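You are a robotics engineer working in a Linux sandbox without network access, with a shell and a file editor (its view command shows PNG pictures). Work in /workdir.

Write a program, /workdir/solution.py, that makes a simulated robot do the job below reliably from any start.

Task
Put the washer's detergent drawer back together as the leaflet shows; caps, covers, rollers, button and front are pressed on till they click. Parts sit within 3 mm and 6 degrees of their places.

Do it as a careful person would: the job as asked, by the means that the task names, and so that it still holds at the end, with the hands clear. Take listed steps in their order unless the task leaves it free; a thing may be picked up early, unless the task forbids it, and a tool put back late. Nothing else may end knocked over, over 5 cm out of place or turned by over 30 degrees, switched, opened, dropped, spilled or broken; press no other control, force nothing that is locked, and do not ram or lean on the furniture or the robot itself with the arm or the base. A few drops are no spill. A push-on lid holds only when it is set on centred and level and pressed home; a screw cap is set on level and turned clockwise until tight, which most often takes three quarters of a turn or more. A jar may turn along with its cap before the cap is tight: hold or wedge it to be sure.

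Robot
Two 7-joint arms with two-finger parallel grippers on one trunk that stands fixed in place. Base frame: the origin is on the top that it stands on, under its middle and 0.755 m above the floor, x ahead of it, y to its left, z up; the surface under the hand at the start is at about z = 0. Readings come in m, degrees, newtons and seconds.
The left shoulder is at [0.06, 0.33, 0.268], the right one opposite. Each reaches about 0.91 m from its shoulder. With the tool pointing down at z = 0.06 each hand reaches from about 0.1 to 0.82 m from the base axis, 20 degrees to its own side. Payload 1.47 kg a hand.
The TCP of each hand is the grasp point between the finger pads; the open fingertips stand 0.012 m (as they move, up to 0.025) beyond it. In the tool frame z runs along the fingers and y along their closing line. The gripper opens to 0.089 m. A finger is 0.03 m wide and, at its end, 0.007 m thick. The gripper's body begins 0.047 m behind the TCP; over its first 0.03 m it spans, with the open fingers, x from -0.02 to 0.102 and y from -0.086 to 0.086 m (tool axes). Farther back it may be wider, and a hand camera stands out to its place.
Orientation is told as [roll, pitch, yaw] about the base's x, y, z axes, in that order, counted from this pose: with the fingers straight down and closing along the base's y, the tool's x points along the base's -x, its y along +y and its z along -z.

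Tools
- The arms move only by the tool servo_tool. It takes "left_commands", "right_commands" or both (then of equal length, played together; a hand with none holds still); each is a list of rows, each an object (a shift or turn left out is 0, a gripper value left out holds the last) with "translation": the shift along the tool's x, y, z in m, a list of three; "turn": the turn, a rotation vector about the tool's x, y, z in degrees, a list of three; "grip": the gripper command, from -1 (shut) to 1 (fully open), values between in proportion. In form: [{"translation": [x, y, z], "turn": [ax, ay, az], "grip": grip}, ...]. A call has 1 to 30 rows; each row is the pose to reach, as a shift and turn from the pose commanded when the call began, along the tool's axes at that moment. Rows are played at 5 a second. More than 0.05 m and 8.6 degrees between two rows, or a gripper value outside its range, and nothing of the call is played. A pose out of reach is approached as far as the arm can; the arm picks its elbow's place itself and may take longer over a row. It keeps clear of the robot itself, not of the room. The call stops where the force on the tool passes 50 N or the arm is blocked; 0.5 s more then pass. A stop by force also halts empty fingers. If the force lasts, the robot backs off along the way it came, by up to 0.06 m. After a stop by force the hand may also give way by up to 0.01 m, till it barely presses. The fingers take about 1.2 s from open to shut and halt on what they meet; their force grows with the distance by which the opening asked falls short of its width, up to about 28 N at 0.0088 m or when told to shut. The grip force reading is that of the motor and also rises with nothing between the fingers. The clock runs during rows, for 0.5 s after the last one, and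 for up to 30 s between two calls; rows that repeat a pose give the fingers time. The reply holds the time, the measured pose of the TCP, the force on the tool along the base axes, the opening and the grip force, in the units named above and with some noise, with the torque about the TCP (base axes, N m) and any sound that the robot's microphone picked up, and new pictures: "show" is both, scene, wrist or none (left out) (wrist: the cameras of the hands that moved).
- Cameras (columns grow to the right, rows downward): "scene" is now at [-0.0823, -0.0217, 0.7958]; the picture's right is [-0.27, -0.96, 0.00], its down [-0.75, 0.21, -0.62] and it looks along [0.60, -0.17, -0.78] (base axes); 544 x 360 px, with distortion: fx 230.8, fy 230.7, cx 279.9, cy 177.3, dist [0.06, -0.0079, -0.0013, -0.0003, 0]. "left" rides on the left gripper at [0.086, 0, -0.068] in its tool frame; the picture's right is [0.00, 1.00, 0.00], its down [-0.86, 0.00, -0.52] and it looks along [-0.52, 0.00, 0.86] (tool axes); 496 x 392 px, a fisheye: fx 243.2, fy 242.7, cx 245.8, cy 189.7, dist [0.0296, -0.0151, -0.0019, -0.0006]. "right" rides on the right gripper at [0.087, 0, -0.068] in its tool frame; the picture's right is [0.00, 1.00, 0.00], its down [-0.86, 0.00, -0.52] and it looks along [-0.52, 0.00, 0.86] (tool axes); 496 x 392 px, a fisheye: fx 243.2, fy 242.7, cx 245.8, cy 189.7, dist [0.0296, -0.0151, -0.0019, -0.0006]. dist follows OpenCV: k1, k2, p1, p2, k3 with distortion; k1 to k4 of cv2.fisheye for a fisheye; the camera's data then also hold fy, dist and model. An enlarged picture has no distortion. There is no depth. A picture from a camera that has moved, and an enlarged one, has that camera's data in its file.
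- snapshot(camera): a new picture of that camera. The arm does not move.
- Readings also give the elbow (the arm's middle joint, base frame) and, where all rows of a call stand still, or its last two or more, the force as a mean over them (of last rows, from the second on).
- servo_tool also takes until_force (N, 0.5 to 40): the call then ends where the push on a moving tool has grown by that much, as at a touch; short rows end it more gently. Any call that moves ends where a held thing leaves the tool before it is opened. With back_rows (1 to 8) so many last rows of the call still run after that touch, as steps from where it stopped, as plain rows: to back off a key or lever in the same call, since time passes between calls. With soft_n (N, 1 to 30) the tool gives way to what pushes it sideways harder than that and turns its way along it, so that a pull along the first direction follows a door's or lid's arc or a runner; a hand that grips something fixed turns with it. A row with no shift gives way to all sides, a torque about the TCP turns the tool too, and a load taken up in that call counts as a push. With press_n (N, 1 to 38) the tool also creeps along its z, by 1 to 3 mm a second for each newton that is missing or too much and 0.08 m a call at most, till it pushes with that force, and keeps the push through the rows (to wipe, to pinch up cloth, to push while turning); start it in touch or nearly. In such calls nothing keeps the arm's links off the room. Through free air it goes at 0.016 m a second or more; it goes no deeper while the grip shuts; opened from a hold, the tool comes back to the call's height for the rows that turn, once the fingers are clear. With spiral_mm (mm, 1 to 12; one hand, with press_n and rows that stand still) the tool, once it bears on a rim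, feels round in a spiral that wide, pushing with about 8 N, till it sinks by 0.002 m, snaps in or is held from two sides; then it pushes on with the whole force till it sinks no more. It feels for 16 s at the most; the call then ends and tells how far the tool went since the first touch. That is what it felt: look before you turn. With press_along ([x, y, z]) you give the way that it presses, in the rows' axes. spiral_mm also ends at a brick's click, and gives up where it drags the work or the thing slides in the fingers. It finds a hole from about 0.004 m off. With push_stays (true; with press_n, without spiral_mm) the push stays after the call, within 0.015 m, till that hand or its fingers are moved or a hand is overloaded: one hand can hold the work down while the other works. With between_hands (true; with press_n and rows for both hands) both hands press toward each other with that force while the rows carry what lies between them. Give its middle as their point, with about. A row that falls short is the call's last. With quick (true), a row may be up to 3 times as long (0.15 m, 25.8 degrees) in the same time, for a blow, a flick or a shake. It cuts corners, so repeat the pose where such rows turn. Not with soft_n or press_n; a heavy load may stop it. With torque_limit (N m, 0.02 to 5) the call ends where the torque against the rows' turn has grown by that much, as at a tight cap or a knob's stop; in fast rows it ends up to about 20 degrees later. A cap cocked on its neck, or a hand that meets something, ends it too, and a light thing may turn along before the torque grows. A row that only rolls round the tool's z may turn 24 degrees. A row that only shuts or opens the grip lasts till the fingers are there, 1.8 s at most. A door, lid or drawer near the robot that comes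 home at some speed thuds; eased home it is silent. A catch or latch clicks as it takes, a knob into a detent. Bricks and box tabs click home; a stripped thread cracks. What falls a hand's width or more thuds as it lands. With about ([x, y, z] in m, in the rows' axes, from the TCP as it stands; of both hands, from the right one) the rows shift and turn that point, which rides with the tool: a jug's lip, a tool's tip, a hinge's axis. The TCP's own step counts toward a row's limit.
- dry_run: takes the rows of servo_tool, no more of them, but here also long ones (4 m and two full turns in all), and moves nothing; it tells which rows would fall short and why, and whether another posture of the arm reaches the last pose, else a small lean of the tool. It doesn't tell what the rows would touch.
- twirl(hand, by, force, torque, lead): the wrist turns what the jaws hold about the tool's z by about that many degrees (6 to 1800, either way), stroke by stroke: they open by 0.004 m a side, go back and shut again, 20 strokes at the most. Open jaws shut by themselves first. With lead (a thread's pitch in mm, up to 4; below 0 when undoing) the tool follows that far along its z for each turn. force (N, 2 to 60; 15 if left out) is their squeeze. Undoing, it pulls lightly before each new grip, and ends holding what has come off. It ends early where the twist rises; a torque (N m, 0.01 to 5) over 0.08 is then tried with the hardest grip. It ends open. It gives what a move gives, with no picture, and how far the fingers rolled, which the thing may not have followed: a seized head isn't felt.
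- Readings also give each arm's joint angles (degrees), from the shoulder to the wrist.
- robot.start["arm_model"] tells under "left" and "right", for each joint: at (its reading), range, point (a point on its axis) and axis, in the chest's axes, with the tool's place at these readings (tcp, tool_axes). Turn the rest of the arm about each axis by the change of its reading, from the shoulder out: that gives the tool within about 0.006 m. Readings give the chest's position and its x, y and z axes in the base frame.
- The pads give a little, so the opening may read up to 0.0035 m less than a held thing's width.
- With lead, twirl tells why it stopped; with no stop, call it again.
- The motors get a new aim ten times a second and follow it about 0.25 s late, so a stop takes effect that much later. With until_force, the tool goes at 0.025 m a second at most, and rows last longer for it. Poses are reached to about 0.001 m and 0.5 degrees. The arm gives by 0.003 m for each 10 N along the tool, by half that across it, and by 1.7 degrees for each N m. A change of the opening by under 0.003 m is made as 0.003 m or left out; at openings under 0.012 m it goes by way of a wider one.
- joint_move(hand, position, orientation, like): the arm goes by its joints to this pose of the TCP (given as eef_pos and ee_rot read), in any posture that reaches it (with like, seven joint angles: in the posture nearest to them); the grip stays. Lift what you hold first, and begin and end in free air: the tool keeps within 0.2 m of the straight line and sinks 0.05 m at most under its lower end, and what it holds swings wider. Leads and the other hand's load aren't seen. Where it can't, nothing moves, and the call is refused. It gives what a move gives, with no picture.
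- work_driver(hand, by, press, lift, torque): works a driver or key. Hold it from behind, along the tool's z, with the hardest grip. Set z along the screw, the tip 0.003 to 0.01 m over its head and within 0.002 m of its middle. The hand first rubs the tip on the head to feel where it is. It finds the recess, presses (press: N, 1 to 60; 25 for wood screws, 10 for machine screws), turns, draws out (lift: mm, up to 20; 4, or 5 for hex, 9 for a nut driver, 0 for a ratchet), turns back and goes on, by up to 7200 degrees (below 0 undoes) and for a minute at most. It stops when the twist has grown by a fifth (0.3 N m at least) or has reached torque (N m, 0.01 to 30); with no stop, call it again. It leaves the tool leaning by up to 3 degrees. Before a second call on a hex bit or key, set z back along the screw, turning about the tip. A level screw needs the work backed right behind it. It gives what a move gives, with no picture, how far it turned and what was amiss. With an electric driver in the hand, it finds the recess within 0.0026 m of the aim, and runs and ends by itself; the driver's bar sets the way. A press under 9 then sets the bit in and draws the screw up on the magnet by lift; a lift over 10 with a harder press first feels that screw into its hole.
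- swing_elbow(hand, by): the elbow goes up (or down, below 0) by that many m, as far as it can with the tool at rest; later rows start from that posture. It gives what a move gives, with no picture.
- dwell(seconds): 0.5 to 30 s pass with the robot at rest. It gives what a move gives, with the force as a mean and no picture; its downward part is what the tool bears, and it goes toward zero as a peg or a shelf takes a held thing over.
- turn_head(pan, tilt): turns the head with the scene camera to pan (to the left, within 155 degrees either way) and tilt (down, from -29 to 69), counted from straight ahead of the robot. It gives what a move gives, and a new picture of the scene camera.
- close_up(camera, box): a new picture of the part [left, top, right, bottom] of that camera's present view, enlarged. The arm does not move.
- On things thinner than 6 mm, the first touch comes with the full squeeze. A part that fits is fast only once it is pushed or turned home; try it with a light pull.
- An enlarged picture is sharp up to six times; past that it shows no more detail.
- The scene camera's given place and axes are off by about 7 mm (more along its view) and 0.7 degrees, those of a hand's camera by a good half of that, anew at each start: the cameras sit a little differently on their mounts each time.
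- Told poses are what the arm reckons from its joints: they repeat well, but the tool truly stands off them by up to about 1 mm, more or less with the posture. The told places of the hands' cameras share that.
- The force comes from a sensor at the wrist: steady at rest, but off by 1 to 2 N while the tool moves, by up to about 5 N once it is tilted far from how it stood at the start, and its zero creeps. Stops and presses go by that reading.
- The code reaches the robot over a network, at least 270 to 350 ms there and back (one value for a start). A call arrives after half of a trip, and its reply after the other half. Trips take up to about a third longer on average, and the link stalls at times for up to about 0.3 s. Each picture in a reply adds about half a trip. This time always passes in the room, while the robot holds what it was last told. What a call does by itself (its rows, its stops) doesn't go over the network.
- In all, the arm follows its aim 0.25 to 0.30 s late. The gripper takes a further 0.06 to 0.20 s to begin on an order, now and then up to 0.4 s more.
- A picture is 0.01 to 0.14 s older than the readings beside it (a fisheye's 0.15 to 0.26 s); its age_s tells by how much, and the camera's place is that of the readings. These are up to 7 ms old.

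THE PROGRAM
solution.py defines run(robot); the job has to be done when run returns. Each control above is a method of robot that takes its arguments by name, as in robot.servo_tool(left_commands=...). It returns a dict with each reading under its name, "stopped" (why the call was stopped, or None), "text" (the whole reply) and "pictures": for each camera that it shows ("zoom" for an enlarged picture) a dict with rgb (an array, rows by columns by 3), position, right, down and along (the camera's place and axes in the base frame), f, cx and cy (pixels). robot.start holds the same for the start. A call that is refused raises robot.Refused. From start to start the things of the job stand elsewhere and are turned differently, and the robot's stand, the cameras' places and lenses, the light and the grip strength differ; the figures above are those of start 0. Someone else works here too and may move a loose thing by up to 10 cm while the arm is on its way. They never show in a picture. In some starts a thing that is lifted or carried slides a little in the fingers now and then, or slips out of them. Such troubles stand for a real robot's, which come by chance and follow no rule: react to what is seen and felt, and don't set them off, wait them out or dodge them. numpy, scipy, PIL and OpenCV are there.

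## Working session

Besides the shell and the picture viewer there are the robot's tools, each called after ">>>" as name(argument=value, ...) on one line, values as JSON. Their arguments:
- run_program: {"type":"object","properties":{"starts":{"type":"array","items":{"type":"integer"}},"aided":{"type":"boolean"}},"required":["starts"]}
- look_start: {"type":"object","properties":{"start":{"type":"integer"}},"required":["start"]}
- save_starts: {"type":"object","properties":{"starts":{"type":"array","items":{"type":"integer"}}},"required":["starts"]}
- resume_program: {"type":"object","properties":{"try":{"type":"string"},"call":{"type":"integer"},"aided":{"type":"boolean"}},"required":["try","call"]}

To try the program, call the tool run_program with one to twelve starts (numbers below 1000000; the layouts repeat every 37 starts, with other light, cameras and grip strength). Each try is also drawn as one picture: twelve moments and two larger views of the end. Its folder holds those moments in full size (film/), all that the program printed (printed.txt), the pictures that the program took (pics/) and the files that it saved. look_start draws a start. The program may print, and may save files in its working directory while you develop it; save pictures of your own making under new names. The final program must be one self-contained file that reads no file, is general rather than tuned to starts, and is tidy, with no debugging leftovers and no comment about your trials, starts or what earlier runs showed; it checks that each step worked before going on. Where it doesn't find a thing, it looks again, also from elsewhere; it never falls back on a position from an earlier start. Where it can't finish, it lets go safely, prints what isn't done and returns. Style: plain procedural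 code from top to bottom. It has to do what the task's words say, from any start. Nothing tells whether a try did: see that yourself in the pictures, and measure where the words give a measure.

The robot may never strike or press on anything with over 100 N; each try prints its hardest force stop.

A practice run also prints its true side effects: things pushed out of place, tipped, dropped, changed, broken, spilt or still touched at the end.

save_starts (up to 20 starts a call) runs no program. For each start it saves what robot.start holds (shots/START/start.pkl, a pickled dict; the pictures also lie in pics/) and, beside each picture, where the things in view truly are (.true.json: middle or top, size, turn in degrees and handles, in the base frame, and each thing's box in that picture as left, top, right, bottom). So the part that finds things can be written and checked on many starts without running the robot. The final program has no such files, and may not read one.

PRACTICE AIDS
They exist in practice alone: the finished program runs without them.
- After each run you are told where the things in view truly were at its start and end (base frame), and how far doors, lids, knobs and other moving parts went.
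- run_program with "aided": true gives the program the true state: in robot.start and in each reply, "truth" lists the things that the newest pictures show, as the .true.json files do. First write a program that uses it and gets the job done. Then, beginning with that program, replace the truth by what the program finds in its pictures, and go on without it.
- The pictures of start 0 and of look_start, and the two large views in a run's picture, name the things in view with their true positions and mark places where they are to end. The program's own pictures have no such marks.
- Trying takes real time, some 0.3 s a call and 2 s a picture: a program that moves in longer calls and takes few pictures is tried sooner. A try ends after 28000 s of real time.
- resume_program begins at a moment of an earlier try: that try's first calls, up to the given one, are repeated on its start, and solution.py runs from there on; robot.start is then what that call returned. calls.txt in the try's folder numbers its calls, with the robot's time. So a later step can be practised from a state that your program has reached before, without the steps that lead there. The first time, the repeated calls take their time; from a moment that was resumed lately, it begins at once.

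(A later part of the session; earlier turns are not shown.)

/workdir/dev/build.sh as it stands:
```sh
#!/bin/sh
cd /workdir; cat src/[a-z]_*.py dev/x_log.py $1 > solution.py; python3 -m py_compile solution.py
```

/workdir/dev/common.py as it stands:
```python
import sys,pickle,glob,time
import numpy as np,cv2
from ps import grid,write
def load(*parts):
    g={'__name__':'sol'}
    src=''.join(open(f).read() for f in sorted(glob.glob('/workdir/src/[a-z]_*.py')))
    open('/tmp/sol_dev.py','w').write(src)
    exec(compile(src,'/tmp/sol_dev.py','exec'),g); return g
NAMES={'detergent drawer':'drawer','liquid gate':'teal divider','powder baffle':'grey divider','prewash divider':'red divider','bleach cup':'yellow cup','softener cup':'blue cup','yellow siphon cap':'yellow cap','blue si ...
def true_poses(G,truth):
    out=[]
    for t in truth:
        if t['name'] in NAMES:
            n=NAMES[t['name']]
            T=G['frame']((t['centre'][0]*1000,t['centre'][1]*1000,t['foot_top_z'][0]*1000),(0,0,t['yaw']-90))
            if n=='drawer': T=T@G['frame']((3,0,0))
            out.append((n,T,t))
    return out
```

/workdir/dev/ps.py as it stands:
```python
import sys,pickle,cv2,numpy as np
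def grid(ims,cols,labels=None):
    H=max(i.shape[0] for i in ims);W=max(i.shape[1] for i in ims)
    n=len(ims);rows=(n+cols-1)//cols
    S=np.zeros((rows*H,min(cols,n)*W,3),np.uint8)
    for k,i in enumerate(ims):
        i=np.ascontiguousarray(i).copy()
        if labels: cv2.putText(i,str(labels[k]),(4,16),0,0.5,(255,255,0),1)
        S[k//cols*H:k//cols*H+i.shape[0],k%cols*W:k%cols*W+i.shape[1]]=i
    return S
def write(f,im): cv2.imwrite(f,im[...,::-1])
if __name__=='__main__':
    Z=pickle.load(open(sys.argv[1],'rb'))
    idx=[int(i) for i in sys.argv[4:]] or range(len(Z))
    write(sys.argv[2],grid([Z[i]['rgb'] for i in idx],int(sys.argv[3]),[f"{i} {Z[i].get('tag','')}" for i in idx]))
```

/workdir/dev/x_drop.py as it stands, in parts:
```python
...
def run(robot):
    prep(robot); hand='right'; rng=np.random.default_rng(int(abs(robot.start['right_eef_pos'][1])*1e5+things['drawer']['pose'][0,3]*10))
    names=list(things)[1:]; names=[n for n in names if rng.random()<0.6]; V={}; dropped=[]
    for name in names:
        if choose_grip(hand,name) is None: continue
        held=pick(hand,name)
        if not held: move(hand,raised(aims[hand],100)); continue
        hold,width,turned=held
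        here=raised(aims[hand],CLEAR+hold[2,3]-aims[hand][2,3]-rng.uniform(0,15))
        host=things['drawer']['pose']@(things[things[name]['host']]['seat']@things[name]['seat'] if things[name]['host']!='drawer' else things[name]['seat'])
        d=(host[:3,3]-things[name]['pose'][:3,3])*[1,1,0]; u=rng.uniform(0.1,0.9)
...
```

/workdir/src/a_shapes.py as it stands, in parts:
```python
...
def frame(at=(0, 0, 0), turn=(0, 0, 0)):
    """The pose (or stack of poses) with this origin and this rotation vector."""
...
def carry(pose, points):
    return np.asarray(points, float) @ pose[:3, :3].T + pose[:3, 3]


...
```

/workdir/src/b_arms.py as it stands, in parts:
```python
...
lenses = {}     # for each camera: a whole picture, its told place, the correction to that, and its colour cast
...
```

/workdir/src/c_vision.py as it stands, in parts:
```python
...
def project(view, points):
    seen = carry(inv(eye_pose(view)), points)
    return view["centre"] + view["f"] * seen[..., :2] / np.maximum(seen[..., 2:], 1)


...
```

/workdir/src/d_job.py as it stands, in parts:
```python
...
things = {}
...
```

>>> run_program(starts=[1,4,6,8,9,10], aided=true)

```text
start 1: the program crashed; ended at 154 s after 64 calls; force stops 0; side effects: none; picture: runs/015_start1/film.png
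truly, at the start (base frame, m): detergent drawer middle [0.532, -0.194, 0.024], turned 100.0 degrees; liquid gate middle [0.522, -0.576, 0.035], turned 92.0 degrees; powder baffle middle [0.519, -0.496, 0.035], turned 92.0 degrees; prewash divider middle [0.516, -0.421, 0.035], turned 92.0 degrees; bleach cup middle [0.475, 0.01, 0.031], turned 90.0 degrees; softener cup middle [0.475, 0.083, 0.031], turned 90.0 degrees; yellow siphon cap middle [0.493, 0.157, 0.036], turned 90.0 degrees; yellow cup cover middle [0.578, 0.014, 0.018], turned 90.0 degrees; guide roller middle [0.584, -0.501, 0.012], turned 92.0 degrees; blue siphon cap middle [0.437, 0.157, 0.036], turned 90.0 degrees; blue cup cover middle [0.578, 0.087, 0.018], turned 90.0 degrees; guide roller middle [0.582, -0.437, 0.012], turned 92.0 degrees; release button middle [0.57, 0.165, 0.019], turned 90.0 degrees; drawer front panel middle [0.451, -0.503, 0.04], turned 92.0 degrees; detergent drawer leaflet middle [0.26, -0.2, 0.133], turned 90.0 degrees; green drying tray middle [0.51, 0.095, 0.006], turned 90.0 degrees
truly, at the end (base frame, m): detergent drawer middle [0.535, -0.229, 0.024], turned 92.0 degrees; liquid gate middle [0.521, -0.576, 0.035], turned 92.0 degrees; powder baffle middle [0.51, -0.349, 0.009], turned 31.0 degrees; prewash divider middle [0.527, -0.343, 0.002], turned 92.0 degrees; bleach cup middle [0.511, -0.07, 0.021], turned -76.0 degrees; softener cup middle [0.583, -0.183, 0.06], turned 92.0 degrees; yellow siphon cap middle [0.493, 0.157, 0.036], turned 90.0 degrees; yellow cup cover middle [0.578, 0.014, 0.018], turned 90.0 degrees; guide roller middle [0.583, -0.5, 0.012], turned 92.0 degrees; blue siphon cap middle [0.437, 0.157, 0.036], turned 90.0 degrees;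 blue cup cover middle [0.578, 0.087, 0.018], turned 90.0 degrees; guide roller middle [0.581, -0.436, 0.012], turned 92.0 degrees; release button middle [0.57, 0.165, 0.019], turned 90.0 degrees; drawer front panel middle [0.45, -0.504, 0.04], turned 92.0 degrees; detergent drawer leaflet middle [0.26, -0.2, 0.133], turned 90.0 degrees; green drying tray middle [0.51, 0.095, 0.006], turned 90.0 degrees
Traceback (most recent call last):
  File "solution.py", line 1098, in run
    if choose_grip(hand,name) is None: continue
       ~~~~~~~~~~~^^^^^^^^^^^
  File "solution.py", line 801, in choose_grip
    target, around = seat(name), others(name)
                     ~~~~^^^^^^
  File "solution.py", line 705, in seat
    return things[things[name]["host"]]["pose"] @ things[name]["seat"]
           ~~~~~~~~~~~~~~~~~~~~~~~~~~~~~~~~~~~~~^~~~~~~~~~~~~~~~~~~~~~
ValueError: matmul: Input operand 0 does not have enough dimensions (has 0, gufunc core with signature (n?,k),(k,m?)->(n?,m?) requires 1)

start 4: the program crashed; ended at 146 s after 64 calls; force stops 0; side effects: none; picture: runs/015_start4/film.png
truly, at the start (base frame, m): detergent drawer middle [0.509, -0.227, 0.024], turned 95.0 degrees; liquid gate middle [0.52, -0.635, 0.035], turned 86.0 degrees; powder baffle middle [0.525, -0.555, 0.035], turned 86.0 degrees; prewash divider middle [0.53, -0.48, 0.035], turned 86.0 degrees; bleach cup middle [0.475, -0.04, 0.031], turned 90.0 degrees; softener cup middle [0.475, 0.033, 0.031], turned 90.0 degrees; yellow siphon cap middle [0.493, 0.107, 0.036], turned 90.0 degrees; yellow cup cover middle [0.578, -0.036, 0.018], turned 90.0 degrees; guide roller middle [0.59, -0.567, 0.012], turned 86.0 degrees; blue siphon cap middle [0.437, 0.107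, 0.036], turned 90.0 degrees; blue cup cover middle [0.578, 0.037, 0.018], turned 90.0 degrees; guide roller middle [0.594, -0.503, 0.012], turned 86.0 degrees; release button middle [0.57, 0.115, 0.019], turned 90.0 degrees; drawer front panel middle [0.457, -0.556, 0.04], turned 86.0 degrees; green drying tray middle [0.51, 0.045, 0.006], turned 90.0 degrees; detergent drawer leaflet middle [0.26, -0.25, 0.133], turned 90.0 degrees
truly, at the end (base frame, m): detergent drawer middle [0.51, -0.231, 0.024], turned 95.0 degrees; liquid gate middle [0.571, -0.401, 0.002], turned -9.0 degrees; powder baffle middle [0.526, -0.555, 0.035], turned 86.0 degrees; prewash divider middle [0.488, -0.379, 0.002], turned 13.0 degrees; bleach cup middle [0.475, -0.04, 0.031], turned 90.0 degrees; softener cup middle [0.456, -0.123, 0.021], turned -83.0 degrees; yellow siphon cap middle [0.372, -0.095, 0.009], turned 3.0 degrees; yellow cup cover middle [0.578, -0.036, 0.018], turned 90.0 degrees; guide roller middle [0.59, -0.567, 0.012], turned 86.0 degrees; blue siphon cap middle [0.437, 0.107, 0.036], turned 90.0 degrees; blue cup cover middle [0.578, 0.037, 0.018], turned 90.0 degrees; guide roller middle [0.595, -0.503, 0.012], turned 86.0 degrees; release button middle [0.57, 0.115, 0.019], turned 90.0 degrees; drawer front panel middle [0.458, -0.555, 0.04], turned 86.0 degrees; green drying tray middle [0.51, 0.045, 0.006], turned 90.0 degrees; detergent drawer leaflet middle [0.26, -0.25, 0.133], turned 90.0 degrees
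Traceback (most recent call last):
  File "solution.py", line 1098, in run
    if choose_grip(hand,name) is None: continue
       ~~~~~~~~~~~^^^^^^^^^^^
  File "solution.py", line 801, in choose_grip
    target, around = seat(name), others(name)
                     ~~~~^^^^^^
  File "solution.py", line 705, in seat
    return things[things[name]["host"]]["pose"] @ things[name]["seat"]
           ~~~~~~~~~~~~~~~~~~~~~~~~~~~~~~~~~~~~~^~~~~~~~~~~~~~~~~~~~~~
ValueError: matmul: Input operand 0 does not have enough dimensions (has 0, gufunc core with signature (n?,k),(k,m?)->(n?,m?) requires 1)

start 6: the program crashed; ended at 144 s after 63 calls; force stops 0; side effects: none; picture: runs/015_start6/film.png
truly, at the start (base frame, m): detergent drawer middle [0.535, -0.267, 0.024], turned 88.0 degrees; liquid gate middle [0.506, -0.623, 0.035], turned 83.0 degrees; powder baffle middle [0.516, -0.543, 0.035], turned 83.0 degrees; prewash divider middle [0.525, -0.469, 0.035], turned 83.0 degrees; bleach cup middle [0.475, -0.04, 0.031], turned 90.0 degrees; softener cup middle [0.475, 0.033, 0.031], turned 90.0 degrees; yellow siphon cap middle [0.493, 0.107, 0.036], turned 90.0 degrees; yellow cup cover middle [0.578, -0.036, 0.018], turned 90.0 degrees; guide roller middle [0.579, -0.558, 0.012], turned 83.0 degrees; blue siphon cap middle [0.437, 0.107, 0.036], turned 90.0 degrees; blue cup cover middle [0.578, 0.037, 0.018], turned 90.0 degrees; guide roller middle [0.587, -0.494, 0.012], turned 83.0 degrees; release button middle [0.57, 0.115, 0.019], turned 90.0 degrees; drawer front panel middle [0.447, -0.54, 0.04], turned 83.0 degrees; detergent drawer leaflet middle [0.26, -0.25, 0.133], turned 90.0 degrees; green drying tray middle [0.51,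 0.045, 0.006], turned 90.0 degrees
truly, at the end (base frame, m): detergent drawer middle [0.535, -0.268, 0.024], turned 88.0 degrees; liquid gate middle [0.561, -0.406, 0.009], turned -148.0 degrees; powder baffle middle [0.516, -0.543, 0.035], turned 83.0 degrees; prewash divider middle [0.492, -0.421, 0.012], turned -25.0 degrees; bleach cup middle [0.526, -0.162, 0.026], turned 84.0 degrees; softener cup middle [0.63, -0.138, 0.05], turned -100.0 degrees; yellow siphon cap middle [0.493, 0.107, 0.036], turned 90.0 degrees; yellow cup cover middle [0.578, -0.036, 0.018], turned 90.0 degrees; guide roller middle [0.579, -0.558, 0.012], turned 83.0 degrees; blue siphon cap middle [0.437, 0.107, 0.036], turned 90.0 degrees; blue cup cover middle [0.578, 0.037, 0.018], turned 90.0 degrees; guide roller middle [0.587, -0.494, 0.012], turned 83.0 degrees; release button middle [0.57, 0.115, 0.019], turned 90.0 degrees; drawer front panel middle [0.447, -0.54, 0.04], turned 83.0 degrees; green drying tray middle [0.51, 0.045, 0.006], turned 90.0 degrees; detergent drawer leaflet middle [0.26, -0.25, 0.133], turned 90.0 degrees
Traceback (most recent call last):
  File "solution.py", line 1098, in run
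    if choose_grip(hand,name) is None: continue
       ~~~~~~~~~~~^^^^^^^^^^^
  File "solution.py", line 801, in choose_grip
    target, around = seat(name), others(name)
                     ~~~~^^^^^^
  File "solution.py", line 705, in seat
    return things[things[name]["host"]]["pose"] @ things[name]["seat"]
           ~~~~~~~~~~~~~~~~~~~~~~~~~~~~~~~~~~~~~^~~~~~~~~~~~~~~~~~~~~~
ValueError: matmul: Input operand 0 does not have enough dimensions (has 0, gufunc core with signature (n?,k),(k,m?)->(n?,m?) requires 1)

start 8: the program crashed; ended at 128 s after 54 calls; force stops 0; side effects: none; picture: runs/015_start8/film.png
truly, at the start (base frame, m): detergent drawer middle [0.523, -0.172, 0.024], turned 100.0 degrees; liquid gate middle [0.528, -0.586, 0.035], turned 88.0 degrees; powder baffle middle [0.53, -0.507, 0.035], turned 88.0 degrees; prewash divider middle [0.532, -0.432, 0.035], turned 88.0 degrees; bleach cup middle [0.475, 0.01, 0.031], turned 90.0 degrees; softener cup middle [0.475, 0.083, 0.031], turned 90.0 degrees; yellow siphon cap middle [0.493, 0.157, 0.036], turned 90.0 degrees; yellow cup cover middle [0.578, 0.014, 0.018], turned 90.0 degrees; guide roller middle [0.595, -0.515, 0.012], turned 88.0 degrees; blue siphon cap middle [0.437, 0.157, 0.036], turned 90.0 degrees; blue cup cover middle [0.578, 0.087, 0.018], turned 90.0 degrees; guide roller middle [0.596, -0.451, 0.012], turned 88.0 degrees; release button middle [0.57, 0.165, 0.019], turned 90.0 degrees; drawer front panel middle [0.462, -0.51, 0.04], turned 88.0 degrees; green drying tray middle [0.51, 0.095, 0.006], turned 90.0 degrees; detergent drawer leaflet middle [0.265, -0.19, 0.133], turned 89.0 degrees
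truly, at the end (base frame, m): detergent drawer middle [0.523, -0.174, 0.024], turned 100.0 degrees; liquid gate middle [0.527, -0.586, 0.035], turned 89.0 degrees; powder baffle middle [0.529, -0.506, 0.035], turned 89.0 degrees; prewash divider middle [0.535, -0.351, 0.002], turned 47.0 degrees; bleach cup middle [0.563, -0.12, 0.063], turned 76.0 degrees; softener cup middle [0.512, -0.06, 0.027], turned -90.0 degrees; yellow siphon cap middle [0.493, 0.157, 0.036], turned 90.0 degrees; yellow cup cover middle [0.578, 0.014, 0.018], turned 90.0 degrees; guide roller middle [0.594, -0.515, 0.012], turned 89.0 degrees; blue siphon cap middle [0.437, 0.157, 0.036], turned 90.0 degrees; blue cup cover middle [0.578, 0.087, 0.018], turned 90.0 degrees; guide roller middle [0.596, -0.451, 0.012], turned 89.0 degrees; release button middle [0.57, 0.165, 0.019], turned 90.0 degrees; drawer front panel middle [0.461, -0.51, 0.04], turned 89.0 degrees; green drying tray middle [0.51, 0.095, 0.006], turned 90.0 degrees; detergent drawer leaflet middle [0.265, -0.19, 0.133], turned 89.0 degrees
Traceback (most recent call last):
  File "solution.py", line 1098, in run
    if choose_grip(hand,name) is None: continue
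       ~~~~~~~~~~~^^^^^^^^^^^
  File "solution.py", line 801, in choose_grip
    target, around = seat(name), others(name)
                     ~~~~^^^^^^
  File "solution.py", line 705, in seat
    return things[things[name]["host"]]["pose"] @ things[name]["seat"]
           ~~~~~~~~~~~~~~~~~~~~~~~~~~~~~~~~~~~~~^~~~~~~~~~~~~~~~~~~~~~
ValueError: matmul: Input operand 0 does not have enough dimensions (has 0, gufunc core with signature (n?,k),(k,m?)->(n?,m?) requires 1)

start 9: the program ran to its end; ended at 374 s after 170 calls; force stops 0; side effects: none; picture: runs/015_start9/film.png
truly, at the start (base frame, m): detergent drawer middle [0.513, -0.169, 0.024], turned 78.0 degrees; liquid gate middle [0.515, -0.538, 0.035], turned 85.0 degrees; powder baffle middle [0.521, -0.458, 0.035], turned 85.0 degrees; prewash divider middle [0.527, -0.383, 0.035], turned 85.0 degrees; bleach cup middle [0.475, 0.06, 0.031], turned 90.0 degrees; softener cup middle [0.475, 0.133, 0.031], turned 90.0 degrees; yellow siphon cap middle [0.493, 0.207, 0.036], turned 90.0 degrees; yellow cup cover middle [0.578, 0.064, 0.018], turned 90.0 degrees; guide roller middle [0.586, -0.47, 0.012], turned 85.0 degrees; blue siphon cap middle [0.437, 0.207, 0.036], turned 90.0 degrees; blue cup cover middle [0.578, 0.137, 0.018], turned 90.0 degrees; guide roller middle [0.591, -0.407, 0.012], turned 85.0 degrees; release button middle [0.57, 0.215, 0.019], turned 90.0 degrees; drawer front panel middle [0.453, -0.458, 0.04], turned 85.0 degrees; detergent drawer leaflet middle [0.257, -0.143, 0.133], turned 89.0 degrees; green drying tray middle [0.51, 0.145, 0.006], turned 90.0 degrees
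truly, at the end (base frame, m): detergent drawer middle [0.513, -0.169, 0.024], turned 78.0 degrees; liquid gate middle [0.515, -0.538, 0.035], turned 85.0 degrees; powder baffle middle [0.464, -0.52, 0.007], turned -36.0 degrees; prewash divider middle [0.513, -0.356, 0.018], turned -42.0 degrees; bleach cup middle [0.475, 0.06, 0.031], turned 90.0 degrees; softener cup middle [0.475, 0.133, 0.031], turned 90.0 degrees; yellow siphon cap middle [0.526, -0.157, 0.036], turned 89.0 degrees; yellow cup cover middle [0.575, 0.001, 0.02], turned 55.0 degrees; guide roller middle [0.482, -0.346, 0.017], turned 101.0 degrees; blue siphon cap middle [0.519, -0.036, 0.031], turned 90.0 degrees; blue cup cover middle [0.578, 0.137, 0.018], turned 90.0 degrees; guide roller middle [0.591, -0.407, 0.012], turned 85.0 degrees; release button middle [0.57, 0.215, 0.019], turned 90.0 degrees; drawer front panel middle [0.539, -0.349, 0.027], turned 86.0 degrees; green drying tray middle [0.521, -0.463, 0.009], turned 85.0 degrees; detergent drawer leaflet middle [0.257, -0.143, 0.133], turned 89.0 degrees
grey divider [0.464, -0.52, 0.007] 90 -36.0 [0.005, 0.008]
red divider [0.513, -0.356, 0.018] 80 -42.0 [0.01, 0.026]
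yellow cap [0.526, -0.157, 0.036] 27 89.0 [0.003, 0.068]
yellow cover [0.575, 0.001, 0.02] 17 55.0 [-0.002, 0.043]
roller [0.482, -0.346, 0.017] 90 101.0 [0.002, 0.031]
blue cap [0.519, -0.036, 0.031] 0 90.0 [0.0, 0.062]
roller [0.591, -0.407, 0.012] 0 85.0 [0.005, 0.019]
front [0.539, -0.349, 0.027] 94 86.0 [0.0, 0.055]

start 10: the program crashed; ended at 133 s after 53 calls; force stops 0; side effects: none; picture: runs/015_start10/film.png
truly, at the start (base frame, m): detergent drawer middle [0.532, -0.226, 0.024], turned 108.0 degrees; liquid gate middle [0.495, -0.573, 0.035], turned 87.0 degrees; powder baffle middle [0.499, -0.493, 0.035], turned 87.0 degrees; prewash divider middle [0.503, -0.418, 0.035], turned 87.0 degrees; bleach cup middle [0.475, 0.01, 0.031], turned 90.0 degrees; softener cup middle [0.475, 0.083, 0.031], turned 90.0 degrees; yellow siphon cap middle [0.493, 0.157, 0.036], turned 90.0 degrees; yellow cup cover middle [0.578, 0.014, 0.018], turned 90.0 degrees; guide roller middle [0.564, -0.503, 0.012], turned 87.0 degrees; blue siphon cap middle [0.437, 0.157, 0.036], turned 90.0 degrees; blue cup cover middle [0.578, 0.087, 0.018], turned 90.0 degrees; guide roller middle [0.567, -0.439, 0.012], turned 87.0 degrees; release button middle [0.57, 0.165, 0.019], turned 90.0 degrees; drawer front panel middle [0.431, -0.495, 0.04], turned 87.0 degrees; detergent drawer leaflet middle [0.26, -0.2, 0.133], turned 90.0 degrees; green drying tray middle [0.51, 0.095, 0.006], turned 90.0 degrees
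truly, at the end (base frame, m): detergent drawer middle [0.532, -0.226, 0.024], turned 108.0 degrees; liquid gate middle [0.496, -0.573, 0.035], turned 87.0 degrees; powder baffle middle [0.499, -0.493, 0.035], turned 89.0 degrees; prewash divider middle [0.475, -0.517, 0.007], turned 177.0 degrees; bleach cup middle [0.574, -0.209, 0.047], turned 113.0 degrees; softener cup middle [0.522, 0.059, 0.034], turned 86.0 degrees; yellow siphon cap middle [0.493, 0.157, 0.036], turned 90.0 degrees; yellow cup cover middle [0.578, 0.014, 0.018], turned 90.0 degrees; guide roller middle [0.564, -0.503, 0.012], turned 87.0 degrees; blue siphon cap middle [0.437, 0.157, 0.036], turned 90.0 degrees; blue cup cover middle [0.591, 0.085, 0.018], turned 86.0 degrees; guide roller middle [0.567, -0.439, 0.012], turned 87.0 degrees; release button middle [0.57, 0.165, 0.019], turned 90.0 degrees; drawer front panel middle [0.431, -0.495, 0.04], turned 87.0 degrees; green drying tray middle [0.499, -0.498, 0.009], turned 87.0 degrees; detergent drawer leaflet middle [0.26, -0.2, 0.133], turned 90.0 degrees
Traceback (most recent call last):
  File "solution.py", line 1098, in run
    if choose_grip(hand,name) is None: continue
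       ~~~~~~~~~~~^^^^^^^^^^^
  File "solution.py", line 801, in choose_grip
    target, around = seat(name), others(name)
                     ~~~~^^^^^^
  File "solution.py", line 705, in seat
    return things[things[name]["host"]]["pose"] @ things[name]["seat"]
           ~~~~~~~~~~~~~~~~~~~~~~~~~~~~~~~~~~~~~^~~~~~~~~~~~~~~~~~~~~~
ValueError: matmul: Input operand 0 does not have enough dimensions (has 0, gufunc core with signature (n?,k),(k,m?)->(n?,m?) requires 1)
```

```bash
cd /workdir; cat >> dev/x_drop.py <<'E'
def seat(name):
    h=things[name]['host']
    return (things[h]['pose'] if h=='drawer' else seat(h))@things[name]['seat']
E
sed -i 's/rng.random()<0.6/rng.random()<0.62/' dev/x_drop.py; sh dev/build.sh dev/x_drop.py
```

```text
(no output)
```

>>> run_program(starts=[4,6,8,10], aided=true)

```text
start 4: the program ran to its end; ended at 411 s after 188 calls; force stops 0; side effects: dd front on the floor; picture: runs/016_start4/film.png
truly, at the start (base frame, m): detergent drawer middle [0.509, -0.227, 0.024], turned 95.0 degrees; liquid gate middle [0.52, -0.635, 0.035], turned 86.0 degrees; powder baffle middle [0.525, -0.555, 0.035], turned 86.0 degrees; prewash divider middle [0.53, -0.48, 0.035], turned 86.0 degrees; bleach cup middle [0.475, -0.04, 0.031], turned 90.0 degrees; softener cup middle [0.475, 0.033, 0.031], turned 90.0 degrees; yellow siphon cap middle [0.493, 0.107, 0.036], turned 90.0 degrees; yellow cup cover middle [0.578, -0.036, 0.018], turned 90.0 degrees; guide roller middle [0.59, -0.567, 0.012], turned 86.0 degrees; blue siphon cap middle [0.437, 0.107, 0.036], turned 90.0 degrees; blue cup cover middle [0.578, 0.037, 0.018], turned 90.0 degrees; guide roller middle [0.594, -0.503, 0.012], turned 86.0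 degrees; release button middle [0.57, 0.115, 0.019], turned 90.0 degrees; drawer front panel middle [0.457, -0.556, 0.04], turned 86.0 degrees; green drying tray middle [0.51, 0.045, 0.006], turned 90.0 degrees; detergent drawer leaflet middle [0.26, -0.25, 0.133], turned 90.0 degrees
truly, at the end (base frame, m): detergent drawer middle [0.509, -0.227, 0.024], turned 95.0 degrees; liquid gate middle [0.535, -0.453, 0.042], turned 87.0 degrees; powder baffle middle [0.525, -0.555, 0.035], turned 86.0 degrees; prewash divider middle [0.538, -0.406, 0.002], turned 72.0 degrees; bleach cup middle [0.474, -0.044, 0.031], turned 85.0 degrees; softener cup middle [0.505, 0.003, 0.036], turned 72.0 degrees; yellow siphon cap middle [0.445, -0.103, 0.016], turned 22.0 degrees; yellow cup cover middle [0.577, -0.037, 0.018], turned 98.0 degrees; guide roller middle [0.457, -0.228, 0.011], turned -125.0 degrees; blue siphon cap middle [0.437, 0.107, 0.036], turned 90.0 degrees; blue cup cover middle [0.593, -0.001, 0.024], turned 98.0 degrees; guide roller middle [0.464, -0.332, 0.007], turned -49.0 degrees; release button middle [0.469, -0.046, 0.023], turned -68.0 degrees; drawer front panel middle [1.481, 0.035, -0.744], turned 173.0 degrees; green drying tray middle [0.51, 0.045, 0.006], turned 90.0 degrees; detergent drawer leaflet middle [0.26, -0.25, 0.133], turned 90.0 degrees
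teal divider [0.535, -0.453, 0.042] 60 87.0 [0.003, 0.08]
red divider [0.538, -0.406, 0.002] 90 72.0 [0.0, 0.003]
blue cup [0.505, 0.003, 0.036] 6 72.0 [0.005, 0.067]
yellow cap [0.445, -0.103, 0.016] 104 22.0 [-0.001, 0.032]
roller [0.457, -0.228, 0.011] 180 -125.0 [0.004, 0.018]
blue cover [0.593, -0.001, 0.024] 25 98.0 [0.003, 0.044]
roller [0.464, -0.332, 0.007] 180 -49.0 [0.0, 0.014]
button [0.469, -0.046, 0.023] 78 -68.0 [0.003, 0.043]
front [1.481, 0.035, -0.744] 90 173.0 [-0.755, -0.733]

start 6: the program ran to its end; ended at 250 s after 117 calls; force stops 0; side effects: none; picture: runs/016_start6/film.png
truly, at the start (base frame, m): detergent drawer middle [0.535, -0.267, 0.024], turned 88.0 degrees; liquid gate middle [0.506, -0.623, 0.035], turned 83.0 degrees; powder baffle middle [0.516, -0.543, 0.035], turned 83.0 degrees; prewash divider middle [0.525, -0.469, 0.035], turned 83.0 degrees; bleach cup middle [0.475, -0.04, 0.031], turned 90.0 degrees; softener cup middle [0.475, 0.033, 0.031], turned 90.0 degrees; yellow siphon cap middle [0.493, 0.107, 0.036], turned 90.0 degrees; yellow cup cover middle [0.578, -0.036, 0.018], turned 90.0 degrees; guide roller middle [0.579, -0.558, 0.012], turned 83.0 degrees; blue siphon cap middle [0.437, 0.107, 0.036], turned 90.0 degrees; blue cup cover middle [0.578, 0.037, 0.018], turned 90.0 degrees; guide roller middle [0.587, -0.494, 0.012], turned 83.0 degrees; release button middle [0.57, 0.115, 0.019], turned 90.0 degrees; drawer front panel middle [0.447, -0.54, 0.04], turned 83.0 degrees; detergent drawer leaflet middle [0.26, -0.25, 0.133], turned 90.0 degrees; green drying tray middle [0.51, 0.045, 0.006], turned 90.0 degrees
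truly, at the end (base frame, m):

start 8: the program ran to its end; ended at 407 s after 187 calls; force stops 0; side effects: none; picture: runs/016_start8/film.png
truly, at the start (base frame, m): detergent drawer middle [0.523, -0.172, 0.024], turned 100.0 degrees; liquid gate middle [0.528, -0.586, 0.035], turned 88.0 degrees; powder baffle middle [0.53, -0.507, 0.035], turned 88.0 degrees; prewash divider middle [0.532, -0.432, 0.035], turned 88.0 degrees; bleach cup middle [0.475, 0.01, 0.031], turned 90.0 degrees; softener cup middle [0.475, 0.083, 0.031], turned 90.0 degrees; yellow siphon cap middle [0.493, 0.157, 0.036], turned 90.0 degrees; yellow cup cover middle [0.578, 0.014, 0.018], turned 90.0 degrees; guide roller middle [0.595, -0.515, 0.012], turned 88.0 degrees; blue siphon cap middle [0.437, 0.157, 0.036], turned 90.0 degrees; blue cup cover middle [0.578, 0.087, 0.018], turned 90.0 degrees; guide roller middle [0.596, -0.451, 0.012], turned 88.0 degrees; release button middle [0.57, 0.165, 0.019], turned 90.0 degrees; drawer front panel middle [0.462, -0.51, 0.04], turned 88.0 degrees; green drying tray middle [0.51, 0.095, 0.006], turned 90.0 degrees; detergent drawer leaflet middle [0.265, -0.19, 0.133], turned 89.0 degrees
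truly, at the end (base frame, m): detergent drawer middle [0.523, -0.173, 0.024], turned 99.0 degrees; liquid gate middle [0.525, -0.586, 0.035], turned 89.0 degrees; powder baffle middle [0.513, -0.344, 0.005], turned 160.0 degrees; prewash divider middle [0.523, -0.346, 0.002], turned 44.0 degrees; bleach cup middle [0.483, 0.025, 0.026], turned -97.0 degrees; softener cup middle [0.547, -0.067, 0.026], turned 101.0 degrees; yellow siphon cap middle [0.493, 0.157, 0.036], turned 90.0 degrees; yellow cup cover middle [0.543, -0.121, 0.026], turned -75.0 degrees; guide roller middle [0.549, -0.419, 0.012], turned 93.0 degrees; blue siphon cap middle [0.437, 0.157, 0.036], turned 90.0 degrees; blue cup cover middle [0.577, 0.06, 0.018], turned 87.0 degrees; guide roller middle [0.612, -0.349, 0.007], turned 67.0 degrees; release button middle [0.522, 0.046, 0.062], turned 91.0 degrees; drawer front panel middle [0.458, -0.51, 0.04], turned 89.0 degrees; green drying tray middle [0.51, 0.095, 0.006], turned 90.0 degrees; detergent drawer leaflet middle [0.265, -0.19, 0.133], turned 89.0 degrees
grey divider [0.513, -0.344, 0.005] 90 160.0 [0.003, 0.006]
red divider [0.523, -0.346, 0.002] 90 44.0 [0.0, 0.003]
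yellow cup [0.483, 0.025, 0.026] 90 -97.0 [0.005, 0.048]
blue cup [0.547, -0.067, 0.026] 0 101.0 [0.0, 0.052]
yellow cover [0.543, -0.121, 0.026] 82 -75.0 [0.003, 0.049]
roller [0.549, -0.419, 0.012] 0 93.0 [0.005, 0.019]
blue cover [0.577, 0.06, 0.018] 0 87.0 [0.005, 0.031]
roller [0.612, -0.349, 0.007] 0 67.0 [0.0, 0.014]
button [0.522, 0.046, 0.062] 0 91.0 [0.048, 0.076]

start 10: the program ran to its end; ended at 287 s after 127 calls; force stops 0; side effects: none; picture: runs/016_start10/film.png
truly, at the start (base frame, m): detergent drawer middle [0.532, -0.226, 0.024], turned 108.0 degrees; liquid gate middle [0.495, -0.573, 0.035], turned 87.0 degrees; powder baffle middle [0.499, -0.493, 0.035], turned 87.0 degrees; prewash divider middle [0.503, -0.418, 0.035], turned 87.0 degrees; bleach cup middle [0.475, 0.01, 0.031], turned 90.0 degrees; softener cup middle [0.475, 0.083, 0.031], turned 90.0 degrees; yellow siphon cap middle [0.493, 0.157, 0.036], turned 90.0 degrees; yellow cup cover middle [0.578, 0.014, 0.018], turned 90.0 degrees; guide roller middle [0.564, -0.503, 0.012], turned 87.0 degrees; blue siphon cap middle [0.437, 0.157, 0.036], turned 90.0 degrees; blue cup cover middle [0.578, 0.087, 0.018], turned 90.0 degrees; guide roller middle [0.567, -0.439, 0.012], turned 87.0 degrees; release button middle [0.57, 0.165, 0.019], turned 90.0 degrees; drawer front panel middle [0.431, -0.495, 0.04], turned 87.0 degrees; detergent drawer leaflet middle [0.26, -0.2, 0.133], turned 90.0 degrees; green drying tray middle [0.51, 0.095, 0.006], turned 90.0 degrees
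truly, at the end (base frame, m): detergent drawer middle [0.536, -0.269, 0.024], turned 92.0 degrees; liquid gate middle [0.496, -0.573, 0.035], turned 87.0 degrees; powder baffle middle [0.5, -0.493, 0.035], turned 87.0 degrees; prewash divider middle [0.452, -0.516, 0.026], turned -12.0 degrees; bleach cup middle [0.586, -0.27, 0.048], turned 87.0 degrees; softener cup middle [0.527, 0.078, 0.031], turned 84.0 degrees; yellow siphon cap middle [0.529, 0.173, 0.014], turned 51.0 degrees; yellow cup cover middle [0.598, -0.213, 0.017], turned 92.0 degrees; guide roller middle [0.565, -0.503, 0.012], turned 87.0 degrees; blue siphon cap middle [0.437, 0.157, 0.036], turned 90.0 degrees; blue cup cover middle [0.595, 0.119, 0.018], turned 87.0 degrees; guide roller middle [0.568, -0.439, 0.012], turned 87.0 degrees; release button middle [0.57, 0.165, 0.019], turned 90.0 degrees; drawer front panel middle [0.432, -0.494, 0.04], turned 87.0 degrees; detergent drawer leaflet middle [0.26, -0.2, 0.133], turned 90.0 degrees; green drying tray middle [0.51, 0.095, 0.006], turned 90.0 degrees
red divider [0.452, -0.516, 0.026] 90 -12.0 [0.005, 0.048]
yellow cup [0.586, -0.27, 0.048] 25 87.0 [0.003, 0.093]
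blue cup [0.527, 0.078, 0.031] 77 84.0 [0.004, 0.058]
yellow cap [0.529, 0.173, 0.014] 90 51.0 [0.001, 0.027]
yellow cover [0.598, -0.213, 0.017] 0 92.0 [0.004, 0.03]
```

```bash
cd /workdir; tail -12 runs/016_start4/log.txt | cut -c1-220; grep -h -E "STOP|TEXT" runs/01[56]_start*/log.txt | cut -c1-140 | sed 's/^[0-9]* //' | sort | uniq -c; python3 - <<'E'
import pickle
st,calls=pickle.load(open('runs/016_start4/calls.pkl','rb'))
last=None
for j,(n,k,r) in enumerate(calls):
    f=[(t['centre'],t['tilt'],t['yaw']) for t in r.get('truth') or [] if t['name']=='drawer front panel']
    if f and f!=last and n=='servo_tool': print(j,r['time_s'],r['right_eef_pos'],r['right_width'],r['stopped'],r.get('heard'),f); last=f
E
```

```text
85 177 button seen 0.88 [-0.0 -0.4 0.2 0.2 0.0 0.0] off [1.3, -0.6, 0.2] yaw 0.0 tilt 0 <d10>
88 184 button gripped F[0.1, 0.0, 1.0] w88.8/30.0 
91 190 left roller grip 3.4 [ 587. -567.   32.    0.   -0.    0.  180.] 20.0 1.8
95 199 left roller seen 0.74 [-0.6 -0.4 -0.8 0.6 -0.0 0.0] off [0.3, -0.7, -0.8] yaw 4.0 tilt 0 <d11>
98 206 left roller gripped F[0.2, 0.0, 0.9] w88.8/24.0 
101 213 right roller grip 3.4 [ 591. -503.   32.    0.   -0.    0.  180.] 20.0 1.8
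105 221 right roller seen 0.77 [-0.2 -0.1 -0.2 0.6 -0.0 0.0] off [1.0, -0.5, -0.2] yaw 4.0 tilt 0 <d12>
108 228 right roller gripped F[0.3, -0.2, 0.4] w88.8/24.0 
111 233 front grip 3.3 [ 459. -556.   76.    0.   -0.    0.  266.] 20.0 8.2
115 240 front seen 0.95 [0.4 0.6 -1.1 0.2 -0.1 0.1] off [1.2, -0.1, -1.1] yaw -0.1 tilt 0 <d13>
118 247 front gripped F[0.3, -0.1, 0.5] w88.8/22.0 
121 TEXT heard: thud, thud
      5 TEXT heard: thud
      1 TEXT heard: thud, thudTraceback (most recent call last):
  File "<stdin>", line 2, in <module>
FileNotFoundError: [Errno 2] No such file or directory: 'runs/016_start4/calls.pkl'
```

```bash
cd /workdir; ls runs/016_start4/film; sed -n 116,124p runs/016_start4/calls.txt; cd dev; python3 - <<'E'
import pickle,numpy as np
from ps import *
ims=[];lab=[]
for r in ('016_start4','016_start8','016_start10','015_start9','016_start6'):
    D=pickle.load(open(f'../runs/{r}/drop.pkl','rb'))
    for k,V in D['views'].items():
        if isinstance(k,tuple): ims.append(cv2.resize(V[len(V)//2]['rgb'],(230,230),interpolation=cv2.INTER_AREA)); lab.append(r[-2:]+k[0][:14]+str(len(V)))
write('a.png',grid(ims,8,lab))
E
```

```text
00_0s.png
01_14s.png
02_57s.png
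03_91s.png
04_111s.png
05_131s.png
06_166s.png
07_197s.png
08_232s.png
09_275s.png
10_348s.png
11_411s.png
116 242.3 s servo_tool
117 244.5 s servo_tool
118 246.6 s servo_tool
119 247.8 s servo_tool
120 251.5 s servo_tool
121 253.3 s servo_tool
122 254.9 s servo_tool
123 259.6 s servo_tool
124 259.9 s close_up
```

View /workdir/dev/a.png

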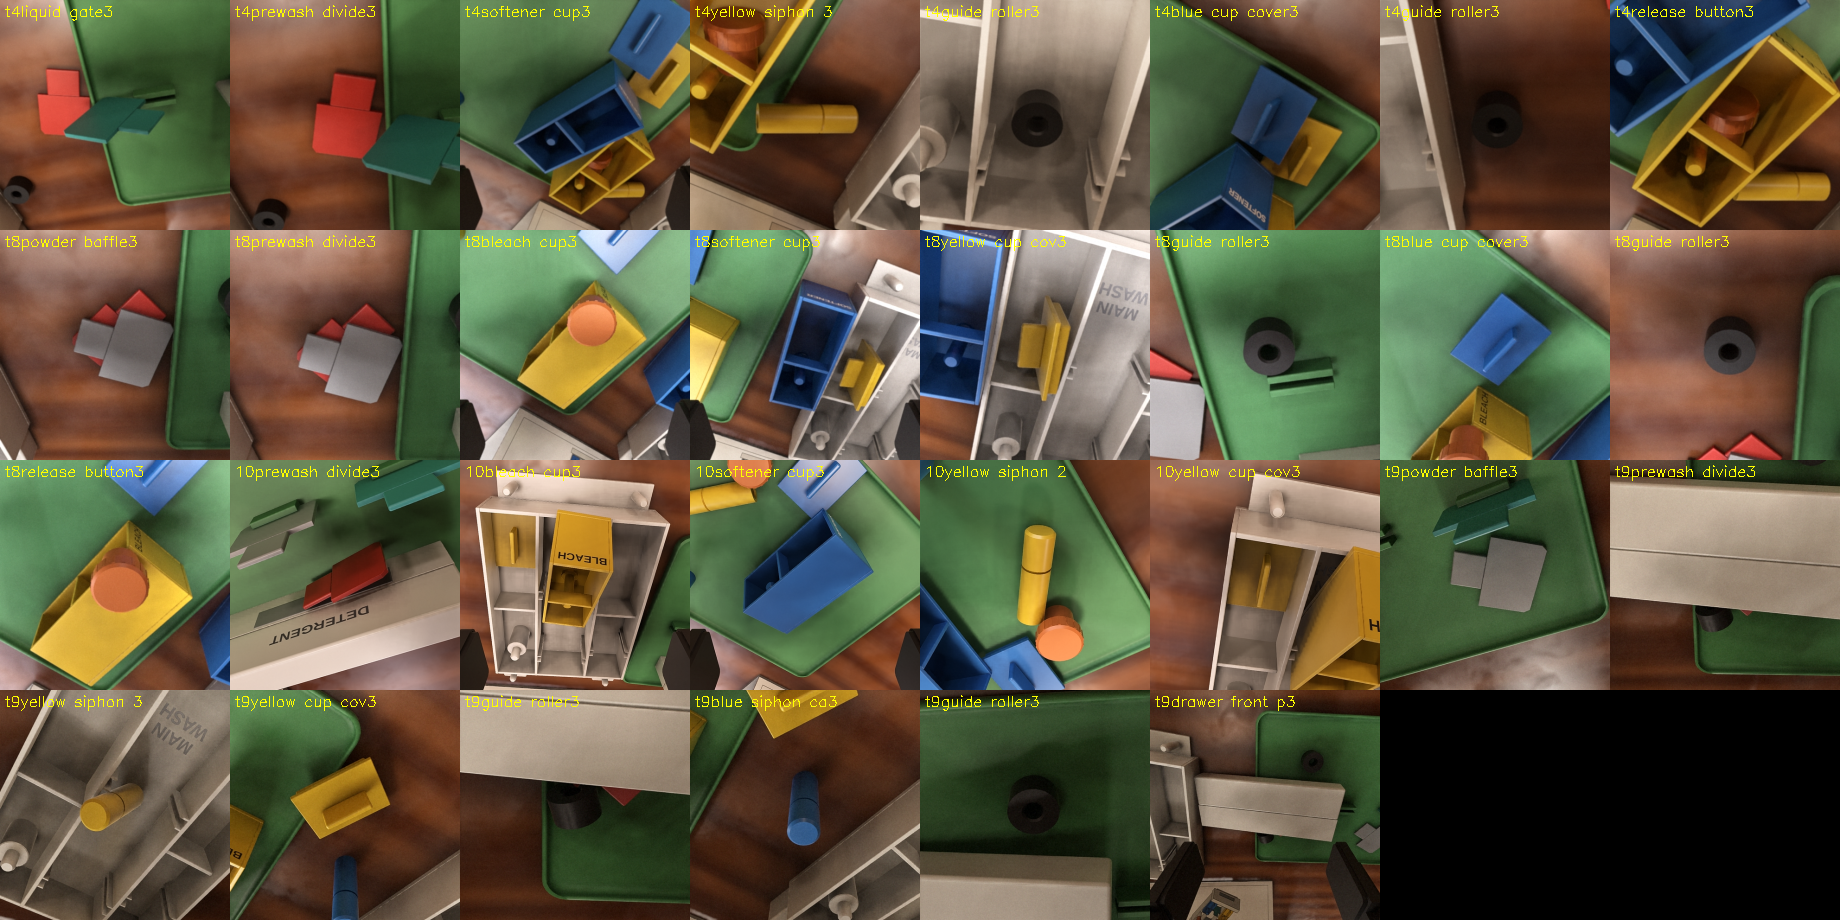

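```bash
cd /workdir/dev; cat > t5.py <<'E'
from common import *
G=load();globals().update(G)
def rect(v,T,o,u,w,U,W,s=3):
    a,b=np.meshgrid(np.arange(U[0],U[1],1/s),np.arange(W[1],W[0],-1/s))
    P=np.array(o)+a[...,None]*np.array(u)+b[...,None]*np.array(w)
    px=project(v,carry(T,P)).astype(np.float32)
    im=cv2.remap(v['rgb'],px[...,0],px[...,1],cv2.INTER_LINEAR)
    for k in range(int(np.ceil(W[0]/10))*10,W[1],10): cv2.putText(im,'-%d'%k,(0,int((W[1]-k)*s)+4),0,0.35,(255,0,255),1)
    for k in range(int(np.ceil(U[0]/20))*20,U[1],20): cv2.putText(im,'|%d'%k,(int((k-U[0])*s)-2,10),0,0.35,(255,0,255),1)
    return im
D=pickle.load(open('../runs/016_start10/drop.pkl','rb'));lenses.update(D['lenses'])
T=D['poses']['front'];ims=[]
for v in D['views'][-450][1:]+D['views'][-450][:1]: ims.append(rect(v,T,(11,0,0),Y,Z,(-100,100),(-5,78)))
T=frame((499,-498,0),(0,0,-3))
ims.append(rect(D['views'][-450][1],T,(0,0,11),Y,X,(-150,150),(-20,130),2))
D=pickle.load(open('../runs/015_start9/drop.pkl','rb'));lenses.update(D['lenses'])
for k,V in D['views'].items():
    if isinstance(k,tuple) and 'front' in k[0]: ims+= [cv2.resize(v['rgb'],(300,300)) for v in V]
write('a.png',grid(ims,3))
E
python3 t5.py
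```

```text
(no output)
```

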